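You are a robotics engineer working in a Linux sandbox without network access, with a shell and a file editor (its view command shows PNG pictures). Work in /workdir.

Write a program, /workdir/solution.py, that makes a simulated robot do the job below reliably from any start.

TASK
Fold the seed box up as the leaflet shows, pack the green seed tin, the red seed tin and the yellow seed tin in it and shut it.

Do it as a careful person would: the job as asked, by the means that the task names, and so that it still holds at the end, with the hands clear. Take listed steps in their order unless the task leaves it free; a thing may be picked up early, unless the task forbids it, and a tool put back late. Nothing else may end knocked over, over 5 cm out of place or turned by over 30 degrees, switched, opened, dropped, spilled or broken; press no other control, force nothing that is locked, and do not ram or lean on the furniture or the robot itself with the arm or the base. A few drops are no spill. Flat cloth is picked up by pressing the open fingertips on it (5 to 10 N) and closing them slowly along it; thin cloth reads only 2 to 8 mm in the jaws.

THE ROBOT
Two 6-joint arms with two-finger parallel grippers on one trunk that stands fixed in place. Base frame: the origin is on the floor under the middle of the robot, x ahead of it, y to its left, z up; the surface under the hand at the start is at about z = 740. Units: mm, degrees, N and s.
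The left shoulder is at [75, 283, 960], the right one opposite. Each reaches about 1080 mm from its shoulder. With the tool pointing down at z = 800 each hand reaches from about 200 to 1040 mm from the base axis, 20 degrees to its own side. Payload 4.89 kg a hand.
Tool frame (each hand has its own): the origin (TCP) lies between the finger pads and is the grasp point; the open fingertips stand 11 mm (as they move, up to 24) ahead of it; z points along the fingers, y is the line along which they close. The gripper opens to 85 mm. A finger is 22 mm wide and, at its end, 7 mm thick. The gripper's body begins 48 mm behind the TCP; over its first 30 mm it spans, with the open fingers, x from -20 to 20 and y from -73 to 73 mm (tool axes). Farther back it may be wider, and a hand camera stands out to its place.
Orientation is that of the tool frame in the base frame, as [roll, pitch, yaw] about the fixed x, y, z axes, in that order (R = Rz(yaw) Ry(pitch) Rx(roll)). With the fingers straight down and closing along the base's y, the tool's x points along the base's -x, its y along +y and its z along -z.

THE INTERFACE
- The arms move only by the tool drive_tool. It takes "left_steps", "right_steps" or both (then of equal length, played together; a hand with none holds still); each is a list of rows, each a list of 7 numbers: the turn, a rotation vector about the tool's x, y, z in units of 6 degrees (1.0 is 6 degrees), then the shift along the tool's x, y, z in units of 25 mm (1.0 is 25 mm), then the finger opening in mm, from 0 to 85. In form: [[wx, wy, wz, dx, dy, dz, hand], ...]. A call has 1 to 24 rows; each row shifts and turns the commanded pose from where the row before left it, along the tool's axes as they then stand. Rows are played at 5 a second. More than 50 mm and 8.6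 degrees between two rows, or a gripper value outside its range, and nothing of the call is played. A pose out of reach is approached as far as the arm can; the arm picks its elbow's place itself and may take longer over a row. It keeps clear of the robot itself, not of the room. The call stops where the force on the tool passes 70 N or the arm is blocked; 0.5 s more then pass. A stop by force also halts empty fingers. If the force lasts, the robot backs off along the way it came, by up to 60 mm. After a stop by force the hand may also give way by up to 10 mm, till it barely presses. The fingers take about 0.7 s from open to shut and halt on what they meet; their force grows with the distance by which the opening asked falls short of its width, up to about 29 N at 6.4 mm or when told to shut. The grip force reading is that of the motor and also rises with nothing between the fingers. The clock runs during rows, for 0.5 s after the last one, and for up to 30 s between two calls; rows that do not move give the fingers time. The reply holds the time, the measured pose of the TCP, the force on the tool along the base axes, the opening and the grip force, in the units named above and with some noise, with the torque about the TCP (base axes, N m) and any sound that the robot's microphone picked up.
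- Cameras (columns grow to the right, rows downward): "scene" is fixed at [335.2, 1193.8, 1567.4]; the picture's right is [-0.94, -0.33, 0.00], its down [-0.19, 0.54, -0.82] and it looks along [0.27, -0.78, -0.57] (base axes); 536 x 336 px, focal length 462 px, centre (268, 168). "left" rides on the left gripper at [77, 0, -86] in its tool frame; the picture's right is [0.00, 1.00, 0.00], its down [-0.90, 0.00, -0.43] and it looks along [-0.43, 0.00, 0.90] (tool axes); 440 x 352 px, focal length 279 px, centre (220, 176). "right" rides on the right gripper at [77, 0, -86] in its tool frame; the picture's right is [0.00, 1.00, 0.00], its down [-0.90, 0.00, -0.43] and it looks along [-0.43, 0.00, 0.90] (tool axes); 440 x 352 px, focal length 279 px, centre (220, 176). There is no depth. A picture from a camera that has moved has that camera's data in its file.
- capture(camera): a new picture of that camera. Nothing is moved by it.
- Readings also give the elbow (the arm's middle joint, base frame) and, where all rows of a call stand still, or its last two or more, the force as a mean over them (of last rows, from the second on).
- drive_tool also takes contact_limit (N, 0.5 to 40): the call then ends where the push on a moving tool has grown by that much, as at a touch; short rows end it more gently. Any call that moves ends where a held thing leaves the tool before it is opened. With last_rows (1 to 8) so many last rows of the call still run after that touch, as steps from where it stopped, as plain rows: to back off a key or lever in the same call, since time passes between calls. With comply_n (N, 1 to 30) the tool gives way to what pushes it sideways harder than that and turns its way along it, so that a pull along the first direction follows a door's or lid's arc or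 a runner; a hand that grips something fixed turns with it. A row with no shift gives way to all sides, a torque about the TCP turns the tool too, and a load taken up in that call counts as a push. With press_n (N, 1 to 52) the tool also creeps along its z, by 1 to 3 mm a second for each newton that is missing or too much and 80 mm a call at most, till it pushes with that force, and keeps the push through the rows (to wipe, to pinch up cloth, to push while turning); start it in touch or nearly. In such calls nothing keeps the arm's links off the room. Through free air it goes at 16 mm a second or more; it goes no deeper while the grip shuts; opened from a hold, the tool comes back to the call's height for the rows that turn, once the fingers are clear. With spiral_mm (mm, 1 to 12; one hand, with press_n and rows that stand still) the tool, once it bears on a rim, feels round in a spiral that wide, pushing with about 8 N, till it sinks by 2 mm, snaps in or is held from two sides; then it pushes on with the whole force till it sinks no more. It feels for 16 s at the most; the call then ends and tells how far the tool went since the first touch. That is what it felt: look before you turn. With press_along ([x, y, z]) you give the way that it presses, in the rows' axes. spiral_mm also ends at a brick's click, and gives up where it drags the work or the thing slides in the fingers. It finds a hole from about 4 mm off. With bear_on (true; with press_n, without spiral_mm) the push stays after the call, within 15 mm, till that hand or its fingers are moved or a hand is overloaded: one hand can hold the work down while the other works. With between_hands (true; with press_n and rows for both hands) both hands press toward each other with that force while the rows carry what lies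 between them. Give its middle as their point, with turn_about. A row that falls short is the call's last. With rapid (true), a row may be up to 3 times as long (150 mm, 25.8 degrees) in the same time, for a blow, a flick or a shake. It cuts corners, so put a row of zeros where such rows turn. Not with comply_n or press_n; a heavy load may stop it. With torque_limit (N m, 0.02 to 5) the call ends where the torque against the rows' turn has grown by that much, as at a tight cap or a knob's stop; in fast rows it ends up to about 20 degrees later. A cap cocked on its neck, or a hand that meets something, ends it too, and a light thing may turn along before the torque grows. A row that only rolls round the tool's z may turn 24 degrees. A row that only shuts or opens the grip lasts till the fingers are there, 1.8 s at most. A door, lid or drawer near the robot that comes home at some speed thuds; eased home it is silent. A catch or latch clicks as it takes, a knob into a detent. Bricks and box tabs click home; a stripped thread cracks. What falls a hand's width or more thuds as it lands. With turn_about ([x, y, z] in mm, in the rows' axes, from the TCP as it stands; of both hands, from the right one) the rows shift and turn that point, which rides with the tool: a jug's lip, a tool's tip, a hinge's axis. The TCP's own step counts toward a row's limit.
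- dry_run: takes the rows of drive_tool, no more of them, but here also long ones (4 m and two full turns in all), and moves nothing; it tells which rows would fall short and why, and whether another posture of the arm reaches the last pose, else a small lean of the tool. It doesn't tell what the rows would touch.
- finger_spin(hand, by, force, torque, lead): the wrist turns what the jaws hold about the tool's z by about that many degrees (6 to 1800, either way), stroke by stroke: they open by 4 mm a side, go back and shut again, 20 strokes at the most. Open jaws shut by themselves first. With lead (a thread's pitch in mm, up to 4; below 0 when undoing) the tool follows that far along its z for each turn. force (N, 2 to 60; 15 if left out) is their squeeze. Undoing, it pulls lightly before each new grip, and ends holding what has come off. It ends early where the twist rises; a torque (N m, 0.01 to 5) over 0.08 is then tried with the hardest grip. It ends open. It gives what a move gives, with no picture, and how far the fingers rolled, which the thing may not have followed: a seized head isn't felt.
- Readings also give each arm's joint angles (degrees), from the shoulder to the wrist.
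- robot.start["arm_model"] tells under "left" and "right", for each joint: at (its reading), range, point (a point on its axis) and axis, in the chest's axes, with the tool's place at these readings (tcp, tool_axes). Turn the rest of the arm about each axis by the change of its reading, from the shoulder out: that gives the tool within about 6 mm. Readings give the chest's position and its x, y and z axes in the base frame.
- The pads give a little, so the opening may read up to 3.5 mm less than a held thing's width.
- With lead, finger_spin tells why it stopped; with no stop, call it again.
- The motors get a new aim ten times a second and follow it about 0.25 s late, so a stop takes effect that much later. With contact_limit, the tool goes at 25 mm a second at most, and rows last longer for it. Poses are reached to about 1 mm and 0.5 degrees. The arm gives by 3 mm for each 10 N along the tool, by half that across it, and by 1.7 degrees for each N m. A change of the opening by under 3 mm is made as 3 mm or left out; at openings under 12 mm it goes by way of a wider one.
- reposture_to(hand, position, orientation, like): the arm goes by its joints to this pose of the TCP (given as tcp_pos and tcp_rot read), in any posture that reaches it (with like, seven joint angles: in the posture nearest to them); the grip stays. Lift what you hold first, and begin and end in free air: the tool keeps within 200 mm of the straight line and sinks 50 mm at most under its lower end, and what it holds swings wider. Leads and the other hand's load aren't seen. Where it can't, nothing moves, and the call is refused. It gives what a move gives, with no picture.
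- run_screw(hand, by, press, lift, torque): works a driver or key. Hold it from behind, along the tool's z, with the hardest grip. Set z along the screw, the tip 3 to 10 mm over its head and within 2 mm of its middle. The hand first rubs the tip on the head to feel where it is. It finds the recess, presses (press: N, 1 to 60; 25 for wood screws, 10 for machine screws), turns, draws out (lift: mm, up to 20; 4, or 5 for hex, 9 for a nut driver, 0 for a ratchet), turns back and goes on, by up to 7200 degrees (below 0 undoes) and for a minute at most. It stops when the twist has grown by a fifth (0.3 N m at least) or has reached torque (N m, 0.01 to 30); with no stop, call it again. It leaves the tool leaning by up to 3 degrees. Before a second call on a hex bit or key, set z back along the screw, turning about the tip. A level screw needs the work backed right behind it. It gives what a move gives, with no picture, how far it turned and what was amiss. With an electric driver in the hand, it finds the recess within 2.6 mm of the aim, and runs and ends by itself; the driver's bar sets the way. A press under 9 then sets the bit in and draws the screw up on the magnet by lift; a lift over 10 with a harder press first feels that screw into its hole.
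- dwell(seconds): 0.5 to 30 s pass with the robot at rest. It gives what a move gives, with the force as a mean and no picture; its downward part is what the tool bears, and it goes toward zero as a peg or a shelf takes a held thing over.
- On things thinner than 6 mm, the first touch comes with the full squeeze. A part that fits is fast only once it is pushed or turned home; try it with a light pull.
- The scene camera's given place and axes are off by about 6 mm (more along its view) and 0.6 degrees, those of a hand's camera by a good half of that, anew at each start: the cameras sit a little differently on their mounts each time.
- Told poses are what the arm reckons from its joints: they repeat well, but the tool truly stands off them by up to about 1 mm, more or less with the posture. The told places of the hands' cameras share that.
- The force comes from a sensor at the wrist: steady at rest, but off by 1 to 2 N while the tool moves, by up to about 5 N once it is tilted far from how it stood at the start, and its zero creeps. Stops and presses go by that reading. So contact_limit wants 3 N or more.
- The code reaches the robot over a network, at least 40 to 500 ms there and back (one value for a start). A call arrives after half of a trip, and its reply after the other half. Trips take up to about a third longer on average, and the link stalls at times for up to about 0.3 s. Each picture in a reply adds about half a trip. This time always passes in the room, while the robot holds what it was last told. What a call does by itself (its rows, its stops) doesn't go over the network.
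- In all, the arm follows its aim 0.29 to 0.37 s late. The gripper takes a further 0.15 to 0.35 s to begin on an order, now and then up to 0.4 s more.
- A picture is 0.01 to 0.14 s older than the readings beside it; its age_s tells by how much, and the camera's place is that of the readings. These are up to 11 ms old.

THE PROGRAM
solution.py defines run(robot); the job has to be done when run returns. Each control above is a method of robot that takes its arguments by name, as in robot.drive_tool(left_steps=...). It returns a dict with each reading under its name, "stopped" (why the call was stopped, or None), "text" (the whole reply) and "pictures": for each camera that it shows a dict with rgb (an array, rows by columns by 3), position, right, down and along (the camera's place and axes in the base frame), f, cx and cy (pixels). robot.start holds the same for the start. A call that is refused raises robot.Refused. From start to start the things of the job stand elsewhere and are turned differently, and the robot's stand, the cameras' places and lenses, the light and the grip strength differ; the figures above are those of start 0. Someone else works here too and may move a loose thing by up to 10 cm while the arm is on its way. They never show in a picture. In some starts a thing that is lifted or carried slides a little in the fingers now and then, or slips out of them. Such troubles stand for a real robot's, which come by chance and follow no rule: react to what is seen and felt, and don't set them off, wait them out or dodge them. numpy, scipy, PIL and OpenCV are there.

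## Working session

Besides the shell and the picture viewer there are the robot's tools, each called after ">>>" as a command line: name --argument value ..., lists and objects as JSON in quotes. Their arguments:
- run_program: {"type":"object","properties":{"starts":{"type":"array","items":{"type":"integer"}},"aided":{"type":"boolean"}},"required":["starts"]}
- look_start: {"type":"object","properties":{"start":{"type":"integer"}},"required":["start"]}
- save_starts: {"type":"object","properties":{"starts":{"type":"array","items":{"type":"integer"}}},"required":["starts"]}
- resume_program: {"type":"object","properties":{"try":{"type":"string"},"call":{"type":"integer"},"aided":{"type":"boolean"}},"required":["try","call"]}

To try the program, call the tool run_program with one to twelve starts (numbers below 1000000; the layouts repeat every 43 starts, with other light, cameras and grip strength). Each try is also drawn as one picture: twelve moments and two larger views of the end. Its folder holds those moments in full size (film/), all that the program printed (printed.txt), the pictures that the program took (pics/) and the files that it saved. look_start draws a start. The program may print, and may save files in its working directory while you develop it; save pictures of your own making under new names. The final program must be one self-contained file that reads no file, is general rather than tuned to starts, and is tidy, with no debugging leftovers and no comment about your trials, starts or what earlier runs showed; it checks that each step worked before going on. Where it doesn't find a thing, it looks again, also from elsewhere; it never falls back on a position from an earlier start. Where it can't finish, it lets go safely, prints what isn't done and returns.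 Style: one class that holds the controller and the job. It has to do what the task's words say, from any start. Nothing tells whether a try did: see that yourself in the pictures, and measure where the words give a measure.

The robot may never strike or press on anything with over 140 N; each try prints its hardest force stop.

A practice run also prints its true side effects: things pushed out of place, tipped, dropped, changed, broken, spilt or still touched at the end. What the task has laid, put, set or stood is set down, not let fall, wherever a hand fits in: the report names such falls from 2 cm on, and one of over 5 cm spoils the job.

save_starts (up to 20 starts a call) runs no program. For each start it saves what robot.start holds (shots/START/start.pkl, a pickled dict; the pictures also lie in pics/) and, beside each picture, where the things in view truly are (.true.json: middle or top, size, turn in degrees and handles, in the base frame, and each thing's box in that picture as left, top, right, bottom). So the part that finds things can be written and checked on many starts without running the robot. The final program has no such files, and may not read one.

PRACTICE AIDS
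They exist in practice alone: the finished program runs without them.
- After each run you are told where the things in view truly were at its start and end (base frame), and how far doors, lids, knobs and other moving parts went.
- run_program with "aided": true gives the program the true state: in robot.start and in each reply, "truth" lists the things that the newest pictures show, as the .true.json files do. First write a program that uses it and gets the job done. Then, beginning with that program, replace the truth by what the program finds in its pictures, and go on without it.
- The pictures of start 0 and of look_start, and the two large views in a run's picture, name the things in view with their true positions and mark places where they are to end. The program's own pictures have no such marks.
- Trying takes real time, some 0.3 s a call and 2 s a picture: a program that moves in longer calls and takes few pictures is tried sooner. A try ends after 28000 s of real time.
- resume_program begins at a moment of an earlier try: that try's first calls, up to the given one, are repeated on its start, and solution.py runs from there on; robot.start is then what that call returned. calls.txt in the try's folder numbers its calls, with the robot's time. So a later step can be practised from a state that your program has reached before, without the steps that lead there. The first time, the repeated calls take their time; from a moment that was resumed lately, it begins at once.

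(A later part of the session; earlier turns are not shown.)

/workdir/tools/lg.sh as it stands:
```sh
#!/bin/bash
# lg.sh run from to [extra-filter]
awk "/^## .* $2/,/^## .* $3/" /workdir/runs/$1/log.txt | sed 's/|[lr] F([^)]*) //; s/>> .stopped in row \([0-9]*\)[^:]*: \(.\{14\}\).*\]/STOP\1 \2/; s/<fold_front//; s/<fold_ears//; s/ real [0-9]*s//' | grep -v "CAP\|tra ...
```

>>> run_program --starts '[17,5,14,15,16,19]' --aided true

```text
start 17: the program ran to its end; ended at 506 s after 227 calls; force stops 0; side effects: none; picture: runs/039_start17/film.png
truly, at the start (base frame, mm): seed box middle [596.0, 141.0, 741.0], turned -11.0 degrees; seed tin middle [630.0, -158.0, 749.0], turned -112.0 degrees; seed box inside top [596.0, 143.0, 743.0], turned -11.0 degrees; seed tin middle [546.0, -324.0, 749.0], turned 128.0 degrees; seed tin middle [789.0, -189.0, 749.0], turned -3.0 degrees; seed box back wall middle [618.0, 256.0, 741.0], turned to -0.0 degrees (shut 90.0, open 0.0); seed box right back ear middle [738.0, 232.0, 741.0], turned to 0.0 degrees (shut 90.0, open 0.0); seed box right side middle [716.0, 118.0, 741.0], turned to 0.0 degrees (shut 90.0, open 0.0); seed box lid middle [640.0, 366.0, 741.0], turned to 0.0 degrees (shut 90.0, open 0.0); seed box right lid wing middle [750.0, 348.0, 741.0], turned to 0.0 degrees (shut 90.0, open 0.0); seed box left back ear middle [498.0, 279.0, 741.0], turned to 0.0 degrees (shut 90.0, open 0.0); seed box left side middle [476.0, 164.0, 741.0], turned to 0.0 degrees (shut 90.0, open 0.0); seed box left lid wing middle [530.0, 391.0, 741.0], turned to 0.0 degrees (shut 90.0, open 0.0); seed box front wall middle [574.0, 26.0, 741.0], turned to -0.0 degrees (shut 90.0, open 0.0); seed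 box right front ear middle [693.0, 2.0, 741.0], turned to -0.0 degrees (shut 90.0, open 0.0); seed box wall top middle [568.0, -3.0, 741.0], turned to -0.0 degrees (shut 90.0, open 0.0)
truly, at the end (base frame, mm): seed box middle [558.0, 260.0, 741.0], turned -1.0 degrees; seed tin middle [630.0, -158.0, 749.0], turned -112.0 degrees; seed box inside top [559.0, 261.0, 743.0], turned -1.0 degrees; seed tin middle [546.0, -324.0, 749.0], turned 128.0 degrees; seed tin middle [789.0, -189.0, 749.0], turned -3.0 degrees; seed box wall top middle [557.0, 171.0, 793.0], turned to 89.1 degrees (shut 90.0, open 0.0); seed box front wall middle [557.0, 168.0, 767.0], turned to 89.4 degrees (shut 90.0, open 0.0); seed box right side middle [655.0, 259.0, 767.0], turned to 90.6 degrees (shut 90.0, open 0.0); seed box left side middle [462.0, 261.0, 767.0], turned to 90.6 degrees (shut 90.0, open 0.0); seed box right back ear middle [627.0, 343.0, 767.0], turned to 98.4 degrees (shut 90.0, open 0.0); seed box left back ear middle [491.0, 344.0, 767.0], turned to 99.1 degrees (shut 90.0, open 0.0); seed box back wall middle [560.0, 377.0, 742.0], turned to 0.0 degrees (shut 90.0, open 0.0); seed box left lid wing middle [449.0, 494.0, 742.0], turned to 0.0 degrees (shut 90.0, open 0.0); seed box lid middle [561.0, 489.0, 742.0], turned to -0.1 degrees (shut 90.0, open 0.0); seed box lid flap middle [563.0, 597.0, 742.0], turned to 0.0 degrees (shut 90.0, open 0.0); seed box right lid wing middle [673.0, 491.0, 742.0], turned to 0.1 degrees (shut 90.0, open 0.0)
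truly, parts that move: seed box back wall turns from 90 (shut) to 0 (open) degrees: -0 at the start, -0 to 0.3 on the way, 0 at the end; seed box right back ear turns from 90 (shut) to 0 (open) degrees: 0 at the start, -76.2 to 172 on the way, 98.4 at the end; seed box right side turns from 90 (shut) to 0 (open) degrees: 0 at the start, 0 to 160.3 on the way, 90.6 at the end; seed box lid turns from 90 (shut) to 0 (open) degrees: 0 at the start, -0.3 to 0 on the way, -0.1 at the end; seed box right lid wing turns from 90 (shut) to 0 (open) degrees: 0 at the start, 0 to 0.1 on the way, 0.1 at the end; seed box left back ear turns from 90 (shut) to 0 (open) degrees: 0 at the start, -73.7 to 172 on the way, 99.1 at the end; seed box left side turns from 90 (shut) to 0 (open) degrees: 0 at the start, -0.2 to 159.5 on the way, 90.6 at the end; seed box left lid wing turns from 90 (shut) to 0 (open) degrees: 0 at the start, 0 to 0.1 on the way, 0 at the end
survey ok: call 3, 2s, real 6s
set_out ok: call 77, 144s, real 206s
fold_sides ok: call 110, 220s, real 330s
fold_ears ok: call 144, 320s, real 455s
fold_front ok: call 174, 405s, real 569s
182 blocked raise_back_wall() a pose was out of reach
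194 blocked raise_back_wall() a pose was out of reach
206 blocked raise_back_wall() a pose was out of reach
218 blocked raise_back_wall() a pose was out of reach
Stopped: the back wall doesn't rise. Not done: raising the back wall, folding the lid's wings and flap, packing the tins, shutting the lid.
BW=0 FW=89 IW=90 LBE=99 LFE=90 LLW=0 LS=91 L=-0 RBE=98 RS=91 WT=89

start 5: the program ran to its end; ended at 881 s after 344 calls; force stops 1, the hardest at 70 N; side effects: none; picture: runs/039_start5/film.png
truly, at the start (base frame, mm): seed box middle [829.0, 102.0, 741.0], turned 23.0 degrees; seed tin middle [751.0, -225.0, 749.0], turned -167.0 degrees; seed box inside top [828.0, 104.0, 743.0], turned 23.0 degrees; seed tin middle [715.0, -110.0, 749.0], turned 125.0 degrees; seed tin middle [956.0, -222.0, 749.0], turned -109.0 degrees; seed box left lid wing middle [635.0, 273.0, 741.0], turned to 0.0 degrees (shut 90.0, open 0.0); seed box left back ear middle [671.0, 162.0, 741.0], turned to 0.0 degrees (shut 90.0, open 0.0); seed box lid middle [739.0, 313.0, 741.0], turned to 0.0 degrees (shut 90.0, open 0.0); seed box back wall middle [783.0, 210.0, 741.0], turned to -0.0 degrees (shut 90.0, open 0.0); seed box lid flap middle [697.0, 412.0, 741.0], turned to 0.0 degrees (shut 90.0, open 0.0); seed box left side middle [716.0, 54.0, 741.0], turned to 0.0 degrees (shut 90.0, open 0.0); seed box right lid wing middle [841.0, 360.0, 741.0], turned to 0.0 degrees (shut 90.0, open 0.0); seed box right back ear middle [895.0, 257.0, 741.0], turned to 0.0 degrees (shut 90.0, open 0.0); seed box left front ear middle [762.0, -54.0, 741.0], turned to -0.0 degrees (shut 90.0, open 0.0); seed box right side middle [941.0, 150.0, 741.0], turned to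 0.0 degrees (shut 90.0, open 0.0); seed box front wall middle [875.0, -6.0, 741.0], turned to -0.0 degrees (shut 90.0, open 0.0)
truly, at the end (base frame, mm): seed box middle [759.0, 81.0, 741.0], turned 1.0 degrees; seed box wall top middle [760.0, -7.0, 793.0], turned to 89.1 degrees (shut 90.0, open 0.0); seed box lid flap middle [760.0, 1.0, 772.0], turned to 87.3 degrees (shut 90.0, open 0.0); seed box lid middle [758.0, 89.0, 793.0], turned to 92.4 degrees (shut 90.0, open 0.0); seed box inner wall middle [760.0, -3.0, 768.0], turned to 90.1 degrees (shut 90.0, open 0.0); seed box front wall middle [760.0, -10.0, 767.0], turned to 89.4 degrees (shut 90.0, open 0.0); seed box left lid wing middle [666.0, 84.0, 773.0], turned to 89.2 degrees (shut 90.0, open 0.0); seed box left side middle [662.0, 80.0, 767.0], turned to 90.3 degrees (shut 90.0, open 0.0); seed box right lid wing middle [849.0, 86.0, 773.0], turned to 95.4 degrees (shut 90.0, open 0.0); seed box right side middle [855.0, 83.0, 767.0], turned to 90.3 degrees (shut 90.0, open 0.0); seed box left back ear middle [690.0, 169.0, 767.0], turned to 89.5 degrees (shut 90.0, open 0.0); seed box back wall middle [757.0, 174.0, 767.0], turned to 87.5 degrees (shut 90.0, open 0.0); seed box right back ear middle [825.0, 171.0, 767.0], turned to 89.5 degrees (shut 90.0, open 0.0)
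truly, parts that move: seed box left lid wing turns from 90 (shut) to 0 (open) degrees: 0 at the start, -0.3 to 165.6 on the way, 89.2 at the end; seed box left back ear turns from 90 (shut) to 0 (open) degrees: 0 at the start, -75.9 to 172 on the way, 89.5 at the end; seed box lid turns from 90 (shut) to 0 (open) degrees: 0 at the start, -4.1 to 92.4 on the way, 92.4 at the end; seed box back wall turns from 90 (shut) to 0 (open) degrees: -0 at the start, -0 to 90.8 on the way, 87.5 at the end; seed box lid flap turns from 90 (shut) to 0 (open) degrees: 0 at the start, 0 to 97.4 on the way, 87.3 at the end; seed box left side turns from 90 (shut) to 0 (open) degrees: 0 at the start, -0.2 to 160.3 on the way, 90.3 at the end; seed box right lid wing turns from 90 (shut) to 0 (open) degrees: 0 at the start, 0 to 171.2 on the way, 95.4 at the end; seed box right back ear turns from 90 (shut) to 0 (open) degrees: 0 at the start, -77.6 to 172 on the way, 89.5 at the end
survey ok: call 3, 2s, real 6s
set_out ok: call 75, 163s, real 221s
fold_sides ok: call 107, 247s, real 346s
119 blocked fold_back_ear('far',) stopped in row 9 (right hand): the force on the tool passed 
fold_ears ok: call 155, 390s, real 516s
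182 retry roll_inner_wall()
fold_front ok: call 195, 515s, real 714s
fold_back_wall ok: call 208, 551s, real 793s
fold_lid_flaps ok: call 273, 714s, real 1132s
pack ok: call 318, 817s, real 1261s
shut ok: call 344, 880s, real 1373s
The box is folded, packed and shut.
FW=89 IW=90 LBE=90 LFE=90 LLW=89 LS=90 L=92 LF=87 RFE=90 RLW=95 RS=90 WT=89

start 14: the program ran to its end; ended at 707 s after 303 calls; force stops 0; side effects: none; picture: runs/039_start14/film.png
truly, at the start (base frame, mm): seed box middle [762.0, 68.0, 741.0], turned 7.0 degrees; seed tin middle [849.0, -387.0, 749.0], turned 18.0 degrees; seed box inside top [762.0, 69.0, 743.0], turned 7.0 degrees; seed tin middle [764.0, -231.0, 749.0], turned 90.0 degrees; seed tin middle [967.0, -128.0, 749.0], turned 59.0 degrees; seed box lid middle [735.0, 295.0, 741.0], turned to 0.0 degrees (shut 90.0, open 0.0); seed box left lid wing middle [623.0, 285.0, 741.0], turned to 0.0 degrees (shut 90.0, open 0.0); seed box back wall middle [748.0, 184.0, 741.0], turned to -0.0 degrees (shut 90.0, open 0.0); seed box left back ear middle [627.0, 169.0, 741.0], turned to 0.0 degrees (shut 90.0, open 0.0); seed box lid flap middle [722.0, 402.0, 741.0], turned to 0.0 degrees (shut 90.0, open 0.0); seed box right lid wing middle [845.0, 312.0, 741.0], turned to 0.0 degrees (shut 90.0, open 0.0); seed box right back ear middle [869.0, 198.0, 741.0], turned to 0.0 degrees (shut 90.0, open 0.0); seed box left side middle [641.0, 53.0, 741.0], turned to 0.0 degrees (shut 90.0, open 0.0); seed box right side middle [883.0, 82.0, 741.0], turned to 0.0 degrees (shut 90.0, open 0.0); seed box front wall middle [776.0, -49.0, 741.0], turned to -0.0 degrees (shut 90.0, open 0.0); seed box left front ear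 middle [655.0, -64.0, 741.0], turned to -0.0 degrees (shut 90.0, open 0.0)
truly, at the end (base frame, mm): seed box middle [709.0, 140.0, 741.0], turned 0.0 degrees; seed box inside top [709.0, 142.0, 743.0], turned 0.0 degrees; seed box wall top middle [709.0, 51.0, 793.0], turned to 89.8 degrees (shut 90.0, open 0.0); seed box lid middle [709.0, 147.0, 792.0], turned to 92.8 degrees (shut 90.0, open 0.0); seed box lid flap middle [709.0, 60.0, 770.0], turned to 86.9 degrees (shut 90.0, open 0.0); seed box inner wall middle [709.0, 55.0, 767.0], turned to 89.4 degrees (shut 90.0, open 0.0); seed box front wall middle [709.0, 48.0, 767.0], turned to 89.4 degrees (shut 90.0, open 0.0); seed box left lid wing middle [617.0, 143.0, 772.0], turned to 89.7 degrees (shut 90.0, open 0.0); seed box left side middle [613.0, 140.0, 767.0], turned to 90.2 degrees (shut 90.0, open 0.0); seed box right lid wing middle [800.0, 144.0, 772.0], turned to 93.8 degrees (shut 90.0, open 0.0); seed box right side middle [806.0, 140.0, 767.0], turned to 90.2 degrees (shut 90.0, open 0.0); seed box left back ear middle [641.0, 228.0, 767.0], turned to 89.5 degrees (shut 90.0, open 0.0); seed box back wall middle [709.0, 233.0, 767.0], turned to 87.5 degrees (shut 90.0, open 0.0); seed box right back ear middle [777.0, 229.0, 767.0], turned to 89.5 degrees (shut 90.0, open 0.0)
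truly, parts that move: seed box lid turns from 90 (shut) to 0 (open) degrees: 0 at the start, -2.7 to 92.8 on the way, 92.8 at the end; seed box left lid wing turns from 90 (shut) to 0 (open) degrees: 0 at the start, 0 to 163.5 on the way, 89.7 at the end; seed box back wall turns from 90 (shut) to 0 (open) degrees: -0 at the start, -0 to 90.8 on the way, 87.5 at the end; seed box left back ear turns from 90 (shut) to 0 (open) degrees: 0 at the start, -76.1 to 172 on the way, 89.5 at the end; seed box lid flap turns from 90 (shut) to 0 (open) degrees: 0 at the start, 0 to 100.9 on the way, 86.9 at the end; seed box right lid wing turns from 90 (shut) to 0 (open) degrees: 0 at the start, 0 to 170 on the way, 93.8 at the end; seed box right back ear turns from 90 (shut) to 0 (open) degrees: 0 at the start, -77.2 to 172 on the way, 89.5 at the end; seed box left side turns from 90 (shut) to 0 (open) degrees: 0 at the start, -0.2 to 160.2 on the way, 90.2 at the end
survey ok: call 3, 2s, real 6s
set_out ok: call 48, 92s, real 134s
fold_sides ok: call 82, 172s, real 288s
fold_ears ok: call 117, 275s, real 428s
fold_front ok: call 147, 361s, real 540s
fold_back_wall ok: call 159, 393s, real 580s
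208 retry fold_flap()
fold_lid_flaps ok: call 232, 558s, real 882s
pack ok: call 277, 651s, real 1048s
shut ok: call 303, 706s, real 1154s
The box is folded, packed and shut.
FW=89 IW=89 LFE=90 LLW=90 LS=90 L=93 LF=87 RFE=90 RLW=94 RS=90 WT=90

start 15: the program ran to its end; ended at 346 s after 147 calls; force stops 0; side effects: seedbox is still touched; picture: runs/039_start15/film.png
truly, at the start (base frame, mm): seed box middle [628.0, 144.0, 741.0], turned 1.0 degrees; seed tin middle [911.0, -42.0, 749.0], turned 92.0 degrees; seed box inside top [628.0, 146.0, 743.0], turned 1.0 degrees; seed tin middle [688.0, -144.0, 749.0], turned -114.0 degrees; seed tin middle [803.0, -159.0, 749.0], turned 67.0 degrees; seed box lid middle [622.0, 373.0, 741.0], turned to 0.0 degrees (shut 90.0, open 0.0); seed box back wall middle [625.0, 261.0, 741.0], turned to -0.0 degrees (shut 90.0, open 0.0); seed box right lid wing middle [734.0, 379.0, 741.0], turned to 0.0 degrees (shut 90.0, open 0.0); seed box right back ear middle [747.0, 264.0, 741.0], turned to 0.0 degrees (shut 90.0, open 0.0); seed box left lid wing middle [510.0, 374.0, 741.0], turned to 0.0 degrees (shut 90.0, open 0.0); seed box left back ear middle [503.0, 258.0, 741.0], turned to 0.0 degrees (shut 90.0, open 0.0); seed box lid flap middle [619.0, 480.0, 741.0], turned to 0.0 degrees (shut 90.0, open 0.0); seed box right side middle [750.0, 147.0, 741.0], turned to 0.0 degrees (shut 90.0, open 0.0); seed box left side middle [506.0, 141.0, 741.0], turned to 0.0 degrees (shut 90.0, open 0.0); seed box front wall middle [631.0, 27.0, 741.0], turned to -0.0 degrees (shut 90.0, open 0.0); seed box inner wall middle [632.0, -31.0, 741.0], turned to -0.0 degrees (shut 90.0, open 0.0)
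truly, at the end (base frame, mm): seed box middle [609.0, 238.0, 741.0], turned 0.0 degrees; seed tin middle [911.0, -42.0, 749.0], turned 92.0 degrees; seed box inside top [609.0, 240.0, 743.0], turned 0.0 degrees; seed tin middle [688.0, -144.0, 749.0], turned -114.0 degrees; seed tin middle [803.0, -159.0, 749.0], turned 67.0 degrees; seed box right side middle [706.0, 238.0, 767.0], turned to 90.2 degrees (shut 90.0, open 0.0); seed box right back ear middle [678.0, 322.0, 767.0], turned to 98.4 degrees (shut 90.0, open 0.0); seed box back wall middle [610.0, 356.0, 741.0], turned to 0.2 degrees (shut 90.0, open 0.0); seed box front wall middle [609.0, 147.0, 767.0], turned to 89.4 degrees (shut 90.0, open 0.0); seed box wall top middle [609.0, 150.0, 793.0], turned to 88.6 degrees (shut 90.0, open 0.0); seed box left back ear middle [542.0, 323.0, 767.0], turned to 98.6 degrees (shut 90.0, open 0.0); seed box left side middle [513.0, 239.0, 767.0], turned to 90.4 degrees (shut 90.0, open 0.0); seed box left lid wing middle [498.0, 471.0, 742.0], turned to 0.1 degrees (shut 90.0, open 0.0); seed box lid middle [610.0, 468.0, 742.0], turned to -0.2 degrees (shut 90.0, open 0.0); seed box lid flap middle [611.0, 575.0, 742.0], turned to 0.0 degrees (shut 90.0, open 0.0); seed box right lid wing middle [722.0, 471.0, 742.0], turned to 0.1 degrees (shut 90.0, open 0.0)
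truly, parts that move: seed box lid turns from 90 (shut) to 0 (open) degrees: 0 at the start, -0.3 to 0 on the way, -0.2 at the end; seed box back wall turns from 90 (shut) to 0 (open) degrees: -0 at the start, -0 to 0.3 on the way, 0.2 at the end; seed box right lid wing turns from 90 (shut) to 0 (open) degrees: 0 at the start, 0 to 0.1 on the way, 0.1 at the end; seed box right back ear turns from 90 (shut) to 0 (open) degrees: 0 at the start, -77.1 to 172.1 on the way, 98.4 at the end; seed box left lid wing turns from 90 (shut) to 0 (open) degrees: 0 at the start, 0 to 0.1 on the way, 0.1 at the end; seed box left back ear turns from 90 (shut) to 0 (open) degrees: 0 at the start, -74.7 to 172.1 on the way, 98.6 at the end; seed box lid flap turns from 90 (shut) to 0 (open) degrees: 0 at the start, 0 to 0 on the way, 0 at the end; seed box right side turns from 90 (shut) to 0 (open) degrees: 0 at the start, 0 to 160.5 on the way, 90.2 at the end
survey ok: call 3, 2s, real 5s
set_out ok: call 39, 69s, real 101s
fold_sides ok: call 72, 144s, real 248s
fold_ears ok: call 106, 242s, real 400s
fold_front ok: call 136, 324s, real 514s
143 blocked raise_back_wall() a pose was out of reach
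Stopped: a pose was out of reach. Not done: raising the back wall, folding the lid's wings and flap, packing the tins, shutting the lid.
BW=0 FW=89 IW=91 LBE=99 LFE=90 LLW=0 LS=90 RBE=98 RFE=90 RS=90 WT=89

start 16: the program ran to its end; ended at 605 s after 294 calls; force stops 0; side effects: none; picture: runs/039_start16/film.png
truly, at the start (base frame, mm): seed box middle [747.0, 202.0, 741.0], turned 2.0 degrees; seed tin middle [956.0, -66.0, 749.0], turned 87.0 degrees; seed box inside top [746.0, 204.0, 743.0], turned 2.0 degrees; seed tin middle [783.0, -71.0, 749.0], turned 160.0 degrees; seed tin middle [727.0, -250.0, 749.0], turned 128.0 degrees; seed box left lid wing middle [627.0, 431.0, 741.0], turned to 0.0 degrees (shut 90.0, open 0.0); seed box left back ear middle [621.0, 315.0, 741.0], turned to 0.0 degrees (shut 90.0, open 0.0); seed box lid middle [739.0, 431.0, 741.0], turned to 0.0 degrees (shut 90.0, open 0.0); seed box back wall middle [743.0, 319.0, 741.0], turned to -0.0 degrees (shut 90.0, open 0.0); seed box left side middle [624.0, 198.0, 741.0], turned to 0.0 degrees (shut 90.0, open 0.0); seed box lid flap middle [736.0, 539.0, 741.0], turned to 0.0 degrees (shut 90.0, open 0.0); seed box right lid wing middle [851.0, 438.0, 741.0], turned to 0.0 degrees (shut 90.0, open 0.0); seed box inner wall middle [752.0, 28.0, 741.0], turned to -0.0 degrees (shut 90.0, open 0.0); seed box right back ear middle [865.0, 323.0, 741.0], turned to 0.0 degrees (shut 90.0, open 0.0); seed box left front ear middle [628.0, 81.0, 741.0], turned to -0.0 degrees (shut 90.0, open 0.0); seed box wall top middle [751.0, 56.0, 741.0], turned to -0.0 degrees (shut 90.0, open 0.0)
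truly, at the end (base frame, mm): seed box middle [707.0, 147.0, 741.0], turned 1.0 degrees; seed box inside top [706.0, 148.0, 743.0], turned 1.0 degrees; seed box wall top middle [709.0, 58.0, 793.0], turned to 89.6 degrees (shut 90.0, open 0.0); seed box lid flap middle [708.0, 66.0, 771.0], turned to 87.1 degrees (shut 90.0, open 0.0); seed box lid middle [706.0, 154.0, 792.0], turned to 92.6 degrees (shut 90.0, open 0.0); seed box inner wall middle [709.0, 62.0, 767.0], turned to 89.6 degrees (shut 90.0, open 0.0); seed box front wall middle [709.0, 55.0, 767.0], turned to 89.4 degrees (shut 90.0, open 0.0); seed box left lid wing middle [614.0, 148.0, 772.0], turned to 88.7 degrees (shut 90.0, open 0.0); seed box left side middle [610.0, 144.0, 767.0], turned to 90.2 degrees (shut 90.0, open 0.0); seed box right lid wing middle [797.0, 153.0, 772.0], turned to 93.6 degrees (shut 90.0, open 0.0); seed box right side middle [803.0, 149.0, 767.0], turned to 90.3 degrees (shut 90.0, open 0.0); seed box left back ear middle [637.0, 233.0, 767.0], turned to 89.5 degrees (shut 90.0, open 0.0); seed box back wall middle [704.0, 239.0, 767.0], turned to 87.5 degrees (shut 90.0, open 0.0); seed box right back ear middle [772.0, 237.0, 767.0], turned to 89.5 degrees (shut 90.0, open 0.0)
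truly, parts that move: seed box left lid wing turns from 90 (shut) to 0 (open) degrees: 0 at the start, 0 to 162.5 on the way, 88.7 at the end; seed box left back ear turns from 90 (shut) to 0 (open) degrees: 0 at the start, -74.4 to 172.1 on the way, 89.5 at the end; seed box lid turns from 90 (shut) to 0 (open) degrees: 0 at the start, -5.9 to 92.6 on the way, 92.6 at the end; seed box back wall turns from 90 (shut) to 0 (open) degrees: -0 at the start, -0 to 90.8 on the way, 87.5 at the end; seed box left side turns from 90 (shut) to 0 (open) degrees: 0 at the start, -0.2 to 159.8 on the way, 90.2 at the end; seed box lid flap turns from 90 (shut) to 0 (open) degrees: 0 at the start, 0 to 94.7 on the way, 87.1 at the end; seed box right lid wing turns from 90 (shut) to 0 (open) degrees: 0 at the start, 0 to 172 on the way, 93.6 at the end; seed box inner wall turns from 90 (shut) to 0 (open) degrees: -0 at the start, -1.6 to 109.7 on the way, 89.6 at the end
survey ok: call 3, 2s, real 6s
set_out ok: call 48, 76s, real 113s
fold_sides ok: call 81, 146s, real 250s
fold_ears ok: call 115, 239s, real 395s
fold_front ok: call 146, 320s, real 510s
fold_back_wall ok: call 158, 348s, real 545s
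fold_lid_flaps ok: call 223, 475s, real 744s
pack ok: call 268, 557s, real 889s
shut ok: call 294, 605s, real 1004s
The box is folded, packed and shut.
FW=89 IW=90 LFE=90 LLW=89 LS=90 L=93 LF=87 RFE=90 RLW=94 RS=90 WT=90

start 19: the program ran to its end; ended at 406 s after 177 calls; force stops 0; side effects: seedbox is still touched; picture: runs/039_start19/film.png
truly, at the start (base frame, mm): seed box middle [713.0, 176.0, 741.0], turned -4.0 degrees; seed tin middle [684.0, -119.0, 749.0], turned 108.0 degrees; seed box inside top [713.0, 177.0, 743.0], turned -4.0 degrees; seed tin middle [836.0, -110.0, 749.0], turned -120.0 degrees; seed tin middle [789.0, -223.0, 749.0], turned 34.0 degrees; seed box back wall middle [721.0, 293.0, 741.0], turned to -0.0 degrees (shut 90.0, open 0.0); seed box left back ear middle [599.0, 300.0, 741.0], turned to 0.0 degrees (shut 90.0, open 0.0); seed box lid middle [728.0, 404.0, 741.0], turned to 0.0 degrees (shut 90.0, open 0.0); seed box left lid wing middle [616.0, 415.0, 741.0], turned to 0.0 degrees (shut 90.0, open 0.0); seed box right back ear middle [842.0, 284.0, 741.0], turned to 0.0 degrees (shut 90.0, open 0.0); seed box left side middle [591.0, 183.0, 741.0], turned to 0.0 degrees (shut 90.0, open 0.0); seed box right lid wing middle [840.0, 401.0, 741.0], turned to 0.0 degrees (shut 90.0, open 0.0); seed box right side middle [835.0, 168.0, 741.0], turned to 0.0 degrees (shut 90.0, open 0.0); seed box lid flap middle [735.0, 512.0, 741.0], turned to 0.0 degrees (shut 90.0, open 0.0); seed box front wall middle [706.0, 59.0, 741.0], turned to -0.0 degrees (shut 90.0, open 0.0); seed box left front ear middle [584.0, 66.0, 741.0], turned to -0.0 degrees (shut 90.0, open 0.0)
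truly, at the end (base frame, mm): seed box middle [659.0, 197.0, 741.0], turned -1.0 degrees; seed box inside top [659.0, 199.0, 743.0], turned -1.0 degrees; seed tin middle [836.0, -110.0, 749.0], turned -120.0 degrees; seed tin middle [789.0, -223.0, 749.0], turned 34.0 degrees; seed box right side middle [755.0, 196.0, 767.0], turned to 91.5 degrees (shut 90.0, open 0.0); seed box right back ear middle [728.0, 280.0, 766.0], turned to 98.0 degrees (shut 90.0, open 0.0); seed box back wall middle [661.0, 314.0, 742.0], turned to 0.2 degrees (shut 90.0, open 0.0); seed box front wall middle [658.0, 105.0, 767.0], turned to 89.5 degrees (shut 90.0, open 0.0); seed box wall top middle [658.0, 109.0, 793.0], turned to 88.3 degrees (shut 90.0, open 0.0); seed box left back ear middle [593.0, 282.0, 766.0], turned to 98.7 degrees (shut 90.0, open 0.0); seed box left lid wing middle [551.0, 431.0, 742.0], turned to 0.1 degrees (shut 90.0, open 0.0); seed box left side middle [563.0, 199.0, 767.0], turned to 91.4 degrees (shut 90.0, open 0.0); seed box lid middle [663.0, 426.0, 742.0], turned to -0.2 degrees (shut 90.0, open 0.0); seed box lid flap middle [664.0, 534.0, 742.0], turned to 0.0 degrees (shut 90.0, open 0.0); seed box right lid wing middle [775.0, 428.0, 742.0], turned to 0.1 degrees (shut 90.0, open 0.0); leaflet middle [1045.0, 199.0, 873.0], turned -83.0 degrees
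truly, parts that move: seed box back wall turns from 90 (shut) to 0 (open) degrees: -0 at the start, -0 to 0.3 on the way, 0.2 at the end; seed box left back ear turns from 90 (shut) to 0 (open) degrees: 0 at the start, -74.5 to 172.1 on the way, 98.7 at the end; seed box lid turns from 90 (shut) to 0 (open) degrees: 0 at the start, -0.3 to 0 on the way, -0.2 at the end; seed box left lid wing turns from 90 (shut) to 0 (open) degrees: 0 at the start, 0 to 0.1 on the way, 0.1 at the end; seed box right back ear turns from 90 (shut) to 0 (open) degrees: 0 at the start, -76.8 to 172.1 on the way, 98 at the end; seed box left side turns from 90 (shut) to 0 (open) degrees: 0 at the start, -0.2 to 159.7 on the way, 91.4 at the end; seed box right lid wing turns from 90 (shut) to 0 (open) degrees: 0 at the start, 0 to 0.1 on the way, 0.1 at the end; seed box right side turns from 90 (shut) to 0 (open) degrees: 0 at the start, 0 to 160.4 on the way, 91.5 at the end
survey ok: call 3, 2s, real 5s
set_out ok: call 56, 97s, real 144s
fold_sides ok: call 89, 172s, real 286s
fold_ears ok: call 124, 271s, real 433s
152 retry roll_inner_wall()
fold_front ok: call 165, 383s, real 587s
173 blocked raise_back_wall() a pose was out of reach
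Stopped: a pose was out of reach. Not done: raising the back wall, folding the lid's wings and flap, packing the tins, shutting the lid.
BW=0 FW=90 IW=91 LBE=99 LFE=90 LLW=0 LS=91 RBE=98 RFE=90 RS=92 WT=88
```

```bash
cd /workdir; for s in 17 15 19; do awk '/^## .* raise_back_wall/{c++} c==1' runs/039_start$s/log.txt | sed 's/|[lr] F([^)]*) //' | grep -v "CAP\|tin .*whole" | cut -c1-330 | tail -n +7; done; for s in 5 14 16; do tools/lg.sh 039_start$s raise_back_wall lay_lid | tail -n +5; done
```

```text
180 420 travel<look |l2 (-40.8,260,225) w85.2 
      fit (557,259,-1.1) m120 s0.98 err(-1.4,-1.1,-0.4) NBE=103 FBE=100
182 423 travel<raise_back_wall |l11 (-129,227,111) w0.0 e(28.5,7.3,140) >> None ["left hand out of reach, approached as far as the arm can: row 6 (row 6: the arm would meet the robot's body; s"] 
183 425 let_go<fold_back_wall |l3 (-130,227,111) w10.0 
184 426 let_go<fold_back_wall |l2 (-170,245,164) w10.0 
185 428 release<let_go |r5 (29.3,32.6,16.8) w0.0 e(-0.6,0.1,-1.8) 
186 430 let_go<fold_back_wall |r3 (29.3,32.8,16.5) w10.0 
187 431 let_go<fold_back_wall |r2 (28.5,-5.6,74.9) w10.0 
      fit (607,239,-0.6) m127 s0.99 err(-2.1,0.3,-0.3) NBE=103 FBE=99
143 340 travel<raise_back_wall |l11 (-141,223,102) w0.0 e(15.8,3.6,130) F(-3.2,-1.1,-1.1) >> None ["left hand out of reach, approached as far as the arm can: row 7 (row 7: the arm would meet the robot's body; s"] 
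144 342 let_go<fold_back_wall |l3 (-140,223,102) w10.1 F(-3.1,-1.4,-1.1) 
145 343 let_go<fold_back_wall |l2 (-149,227,111) w10.1 e(36.2,-15.5,-41.3) >> None ["left hand out of reach, approached as far as the arm can: row 1 (row 1: the arm would meet the robot's body; s"] 
146 344 let_go |l3 (-149,227,112) w20.2 
147 346 let_go |l2 (-149,227,112) w20.2 e(43.7,-19.6,-50.3) >> None ["left hand out of reach, approached as far as the arm can: row 1 (row 1: the arm would meet the robot's body; s"] 
171 397 travel<look |l2 (-40.1,260,225) w85.2 
      fit (658,198,-1.2) m111 s0.87 err(-1.7,0.8,-0.3) NBE=101 FBE=98
173 400 travel<raise_back_wall |l11 (-153,219,89.0) w0.0 e(2.1,1.1,115) >> None ["left hand out of reach, approached as far as the arm can: row 7 (row 7: the arm would meet the robot's body; s"]  BOX(659.3,197.3,-0.8)
174 402 let_go<fold_back_wall |l3 (-152,220,88.0) w9.9 
175 402 let_go<fold_back_wall |l2 (-152,220,88.0) w9.9 e(49.0,-21.3,-46.7) >> None ["left hand out of reach, approached as far as the arm can: row 1 (row 1: the arm would meet the robot's body; s"] 
176 404 let_go |l3 (-153,220,88.5) w20.1 
177 406 let_go |l2 (-153,220,88.5) w20.1 e(47.9,-21.8,-45.3) >> None ["left hand out of reach, approached as far as the arm can: row 1 (row 1: the arm would meet the robot's body; s"] 
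      fit (757,86.2,0.3) m94 s0.93 err(-1.7,-0.2,-0.5) NBE=103 FBE=98
      fit (759,86.2,0.5) m90 s0.90 err(-0.3,-0.2,-0.3) NBE=103 FBE=98
204 538 raise_back_wall<fold_back_wall conta=6 |l6 (-126,219,-25.9) w0.0 
205 543 raise_back_wall<fold_back_wall |l18 (-124,85.8,116) w0.0 BW=91 L=9 LLW=4
206 546 raise_back_wall<fold_back_wall |l10 (-159,214,26.0) w0.0 BW=30 LLW=2
      likeliest 1 [30]
      fit (759,83.9,0.7) m87 s0.87 err(0.0,-1.9,-0.2) BW=29 NBE=103 FBE=98
   == raise_back_wall() -> True
## 208 fold_lid_flaps
## 208 lay_lid_down
      fit (709,151,-0.1) m117 s0.91 err(-1.0,0.4,-0.3) NBE=103 FBE=98
155 381 raise_back_wall<fold_back_wall conta=6 |l6 (-126,218,-25.3) w0.0 F(0.1,3.1,1.5) 
156 386 raise_back_wall<fold_back_wall |l18 (-125,86.3,117) w0.0 F(0.4,5.2,2.4) BW=91 L=9 LLW=3
157 389 raise_back_wall<fold_back_wall |l10 (-160,215,26.3) w0.0 F(0.6,3.2,1.8) BW=30 LLW=2
      likeliest 1 [30]
      fit (708,149,0.0) m117 s0.94 err(-1.2,-1.5,-0.3) BW=29 NBE=103 FBE=98
   == raise_back_wall() -> True
## 159 fold_lid_flaps
## 159 lay_lid_down
      fit (705,150,0.7) m101 s0.99 err(-3.1,0.3,-0.6) NBE=99 FBE=99
154 337 raise_back_wall<fold_back_wall conta=6 |l6 (-127,218,-25.9) w0.0 
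155 342 raise_back_wall<fold_back_wall |l18 (-124,86.6,116) w0.0 F(-3.9,2.7,-1.3) BW=90 L=8 LLW=3
156 344 raise_back_wall<fold_back_wall |l10 (-159,215,24.9) w0.0 BW=31 LLW=2
      likeliest 1 [30]
      fit (705,148,0.9) m93 s0.96 err(-3.0,-1.6,-0.5) BW=30 NBE=99 FBE=99
   == raise_back_wall() -> True
## 158 fold_lid_flaps
## 158 lay_lid_down
```

```bash
cd /workdir; grep -n "^18[0-4]\b" runs/039_start17/calls.txt | cut -c1-400; tail -5 runs/039_start15/calls.txt | cut -c1-400; cat tools/model.py | head -80
```

```text
180:180 419.9 s drive_tool
181:181 420.1 s capture
182:182 423.2 s drive_tool
183:183 425.1 s drive_tool
184:184 426.4 s drive_tool
143 339.9 s drive_tool
144 341.8 s drive_tool
145 342.7 s drive_tool
146 344.5 s drive_tool
147 345.6 s drive_tool
import numpy as np
from dev import *
def arm(h,p,R):
    """returns dict of joint points, reach margin, joint angles"""
    sg=1 if h=='left' else -1
    S=A(60,420*sg,960); w2=p-242*R[:,2]
    d=w2[:2]-S[:2]; r=np.hypot(*d)
    a=np.arctan2(d[1],d[0])+sg*np.arcsin(min(1,134/r))
    f=A(np.cos(a),np.sin(a),0); n=A(-np.sin(a),np.cos(a),0)
    d5=unit(np.cross(R[:,2],n))
    w1=w2-100*d5; w1b=w1+sg*127*n
    q=A((w1-S)@f,w1[2]-S[2]); L=np.hypot(*q)
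    c=np.clip((425**2+L*L-392.2**2)/(2*425*L),-1,1); e=np.arctan2(q[1],q[0])+np.arccos(c)
    E=S+425*(np.cos(e)*f+np.sin(e)*A(0,0,1))
    j6=np.degrees(np.arctan2(-R[:,1]@d5*-1,-R[:,0]@d5))
    return dict(S=S,E=E,w1b=w1b,w1=w1,w2=w2,n=n*sg,d5=d5,margin=817.2-L,j6=j6,j5=np.degrees(np.arccos(R[:,2]@n)))
def seg(a,b,r,k=None):
    k=k or int(np.linalg.norm(b-a)/(r*0.7))+2
    return [np.r_[a+(b-a)*t,r] for t in np.linspace(0,1,k)]
def hand_local(w):
    t=tipz(w); s=[]; yr=37-(85.4-w)/2; dz=t-11.4
    phi=np.radians(46*(85-w)/85)
    for sy in (1,-1):
        y0=w/2
        for x in (-7.7,0,7.7): s+=seg(A(x,sy*(y0+3.3),t-3.3),A(x,sy*(y0+3.3),t-37),3.3)
        s+=seg(A(0,sy*(y0+7),t-11),A(0,sy*(y0+7),t-37),6)
        fj=A(0,sy*(13.2+yr),t-44.5); fo=A(0,sy*(31.2+yr),t-51)
        dj=A(0,sy*(30.6+31.5*np.cos(phi)+3.7*np.sin(phi)),-83+31.5*np.sin(phi)-3.7*np.cos(phi))
        for x in (-13,13): s+=seg(fj+A(x,0,0),A(x,sy*13.2,-77),6.5)
        for x in (-7,7): s+=seg(fj+A(x,0,0),fo+A(x,0,0),7)+seg(fo+A(x,0,0),dj+A(x,0,0),7)+seg(dj+A(x,0,0),A(x,sy*30,-83),8)
    s+=seg(A(0,0,-100),A(0,0,-200),40)
    s+=[A(-38,0,-88,20),A(-38,0,-105,20),A(83,0,-98,23),A(55,0,-115,12)]
    return np.array(s)
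def spheres(h,p,R,w):
    L=hand_local(w); G=np.c_[L[:,:3]@R.T+p,L[:,3]]
    a=arm(h,p,R); z=R[:,2]
    s=seg(a['w2']+45*z,a['w2']-15*z,44)+seg(a['w2'],a['w1']-15*a['d5'],44)+seg(a['w1'],a['w1b']+15*a['n'],44)+seg(a['w1b'],a['E'],45)+seg(a['E'],a['E']-135*a['n'],62)+seg(a['E']-135*a['n'],a['S']-135*a['n'],58)
    return G,np.array(s),a
def gap(a,b): return (np.linalg.norm(a[:,None,:3]-b[None,:,:3],axis=2)-a[:,None,3]-b[None,:,3]).min()
def check(l,r):
    Gl,Al,al=spheres('left',*l); Gr,Ar,ar=spheres('right',*r)
    return dict(gap=gap(np.r_[Gl,Al],np.r_[Gr,Ar]),ml=al['margin'],mr=ar['margin'],jl=al['j6'],jr=ar['j6'],low=min((Al[:,2]-Al[:,3]).min(),(Ar[:,2]-Ar[:,3]).min())-740)
if __name__=='__main__':
    for h,p,R in (('left',A(590.9,343.9,1075.4),D),('right',A(659.1,-238.4,971.9),D),('left',A(900.2,150.1,959.1),ry(-30)@D),('right',A(795,69.7,820),ry(10)@D),('right',A(930.2,5.7,986.9),ry(-20.8)@D),('right',A(773.2,110,819.1),ry(9.2)@D)):
        print(arm(h,p,R))
```

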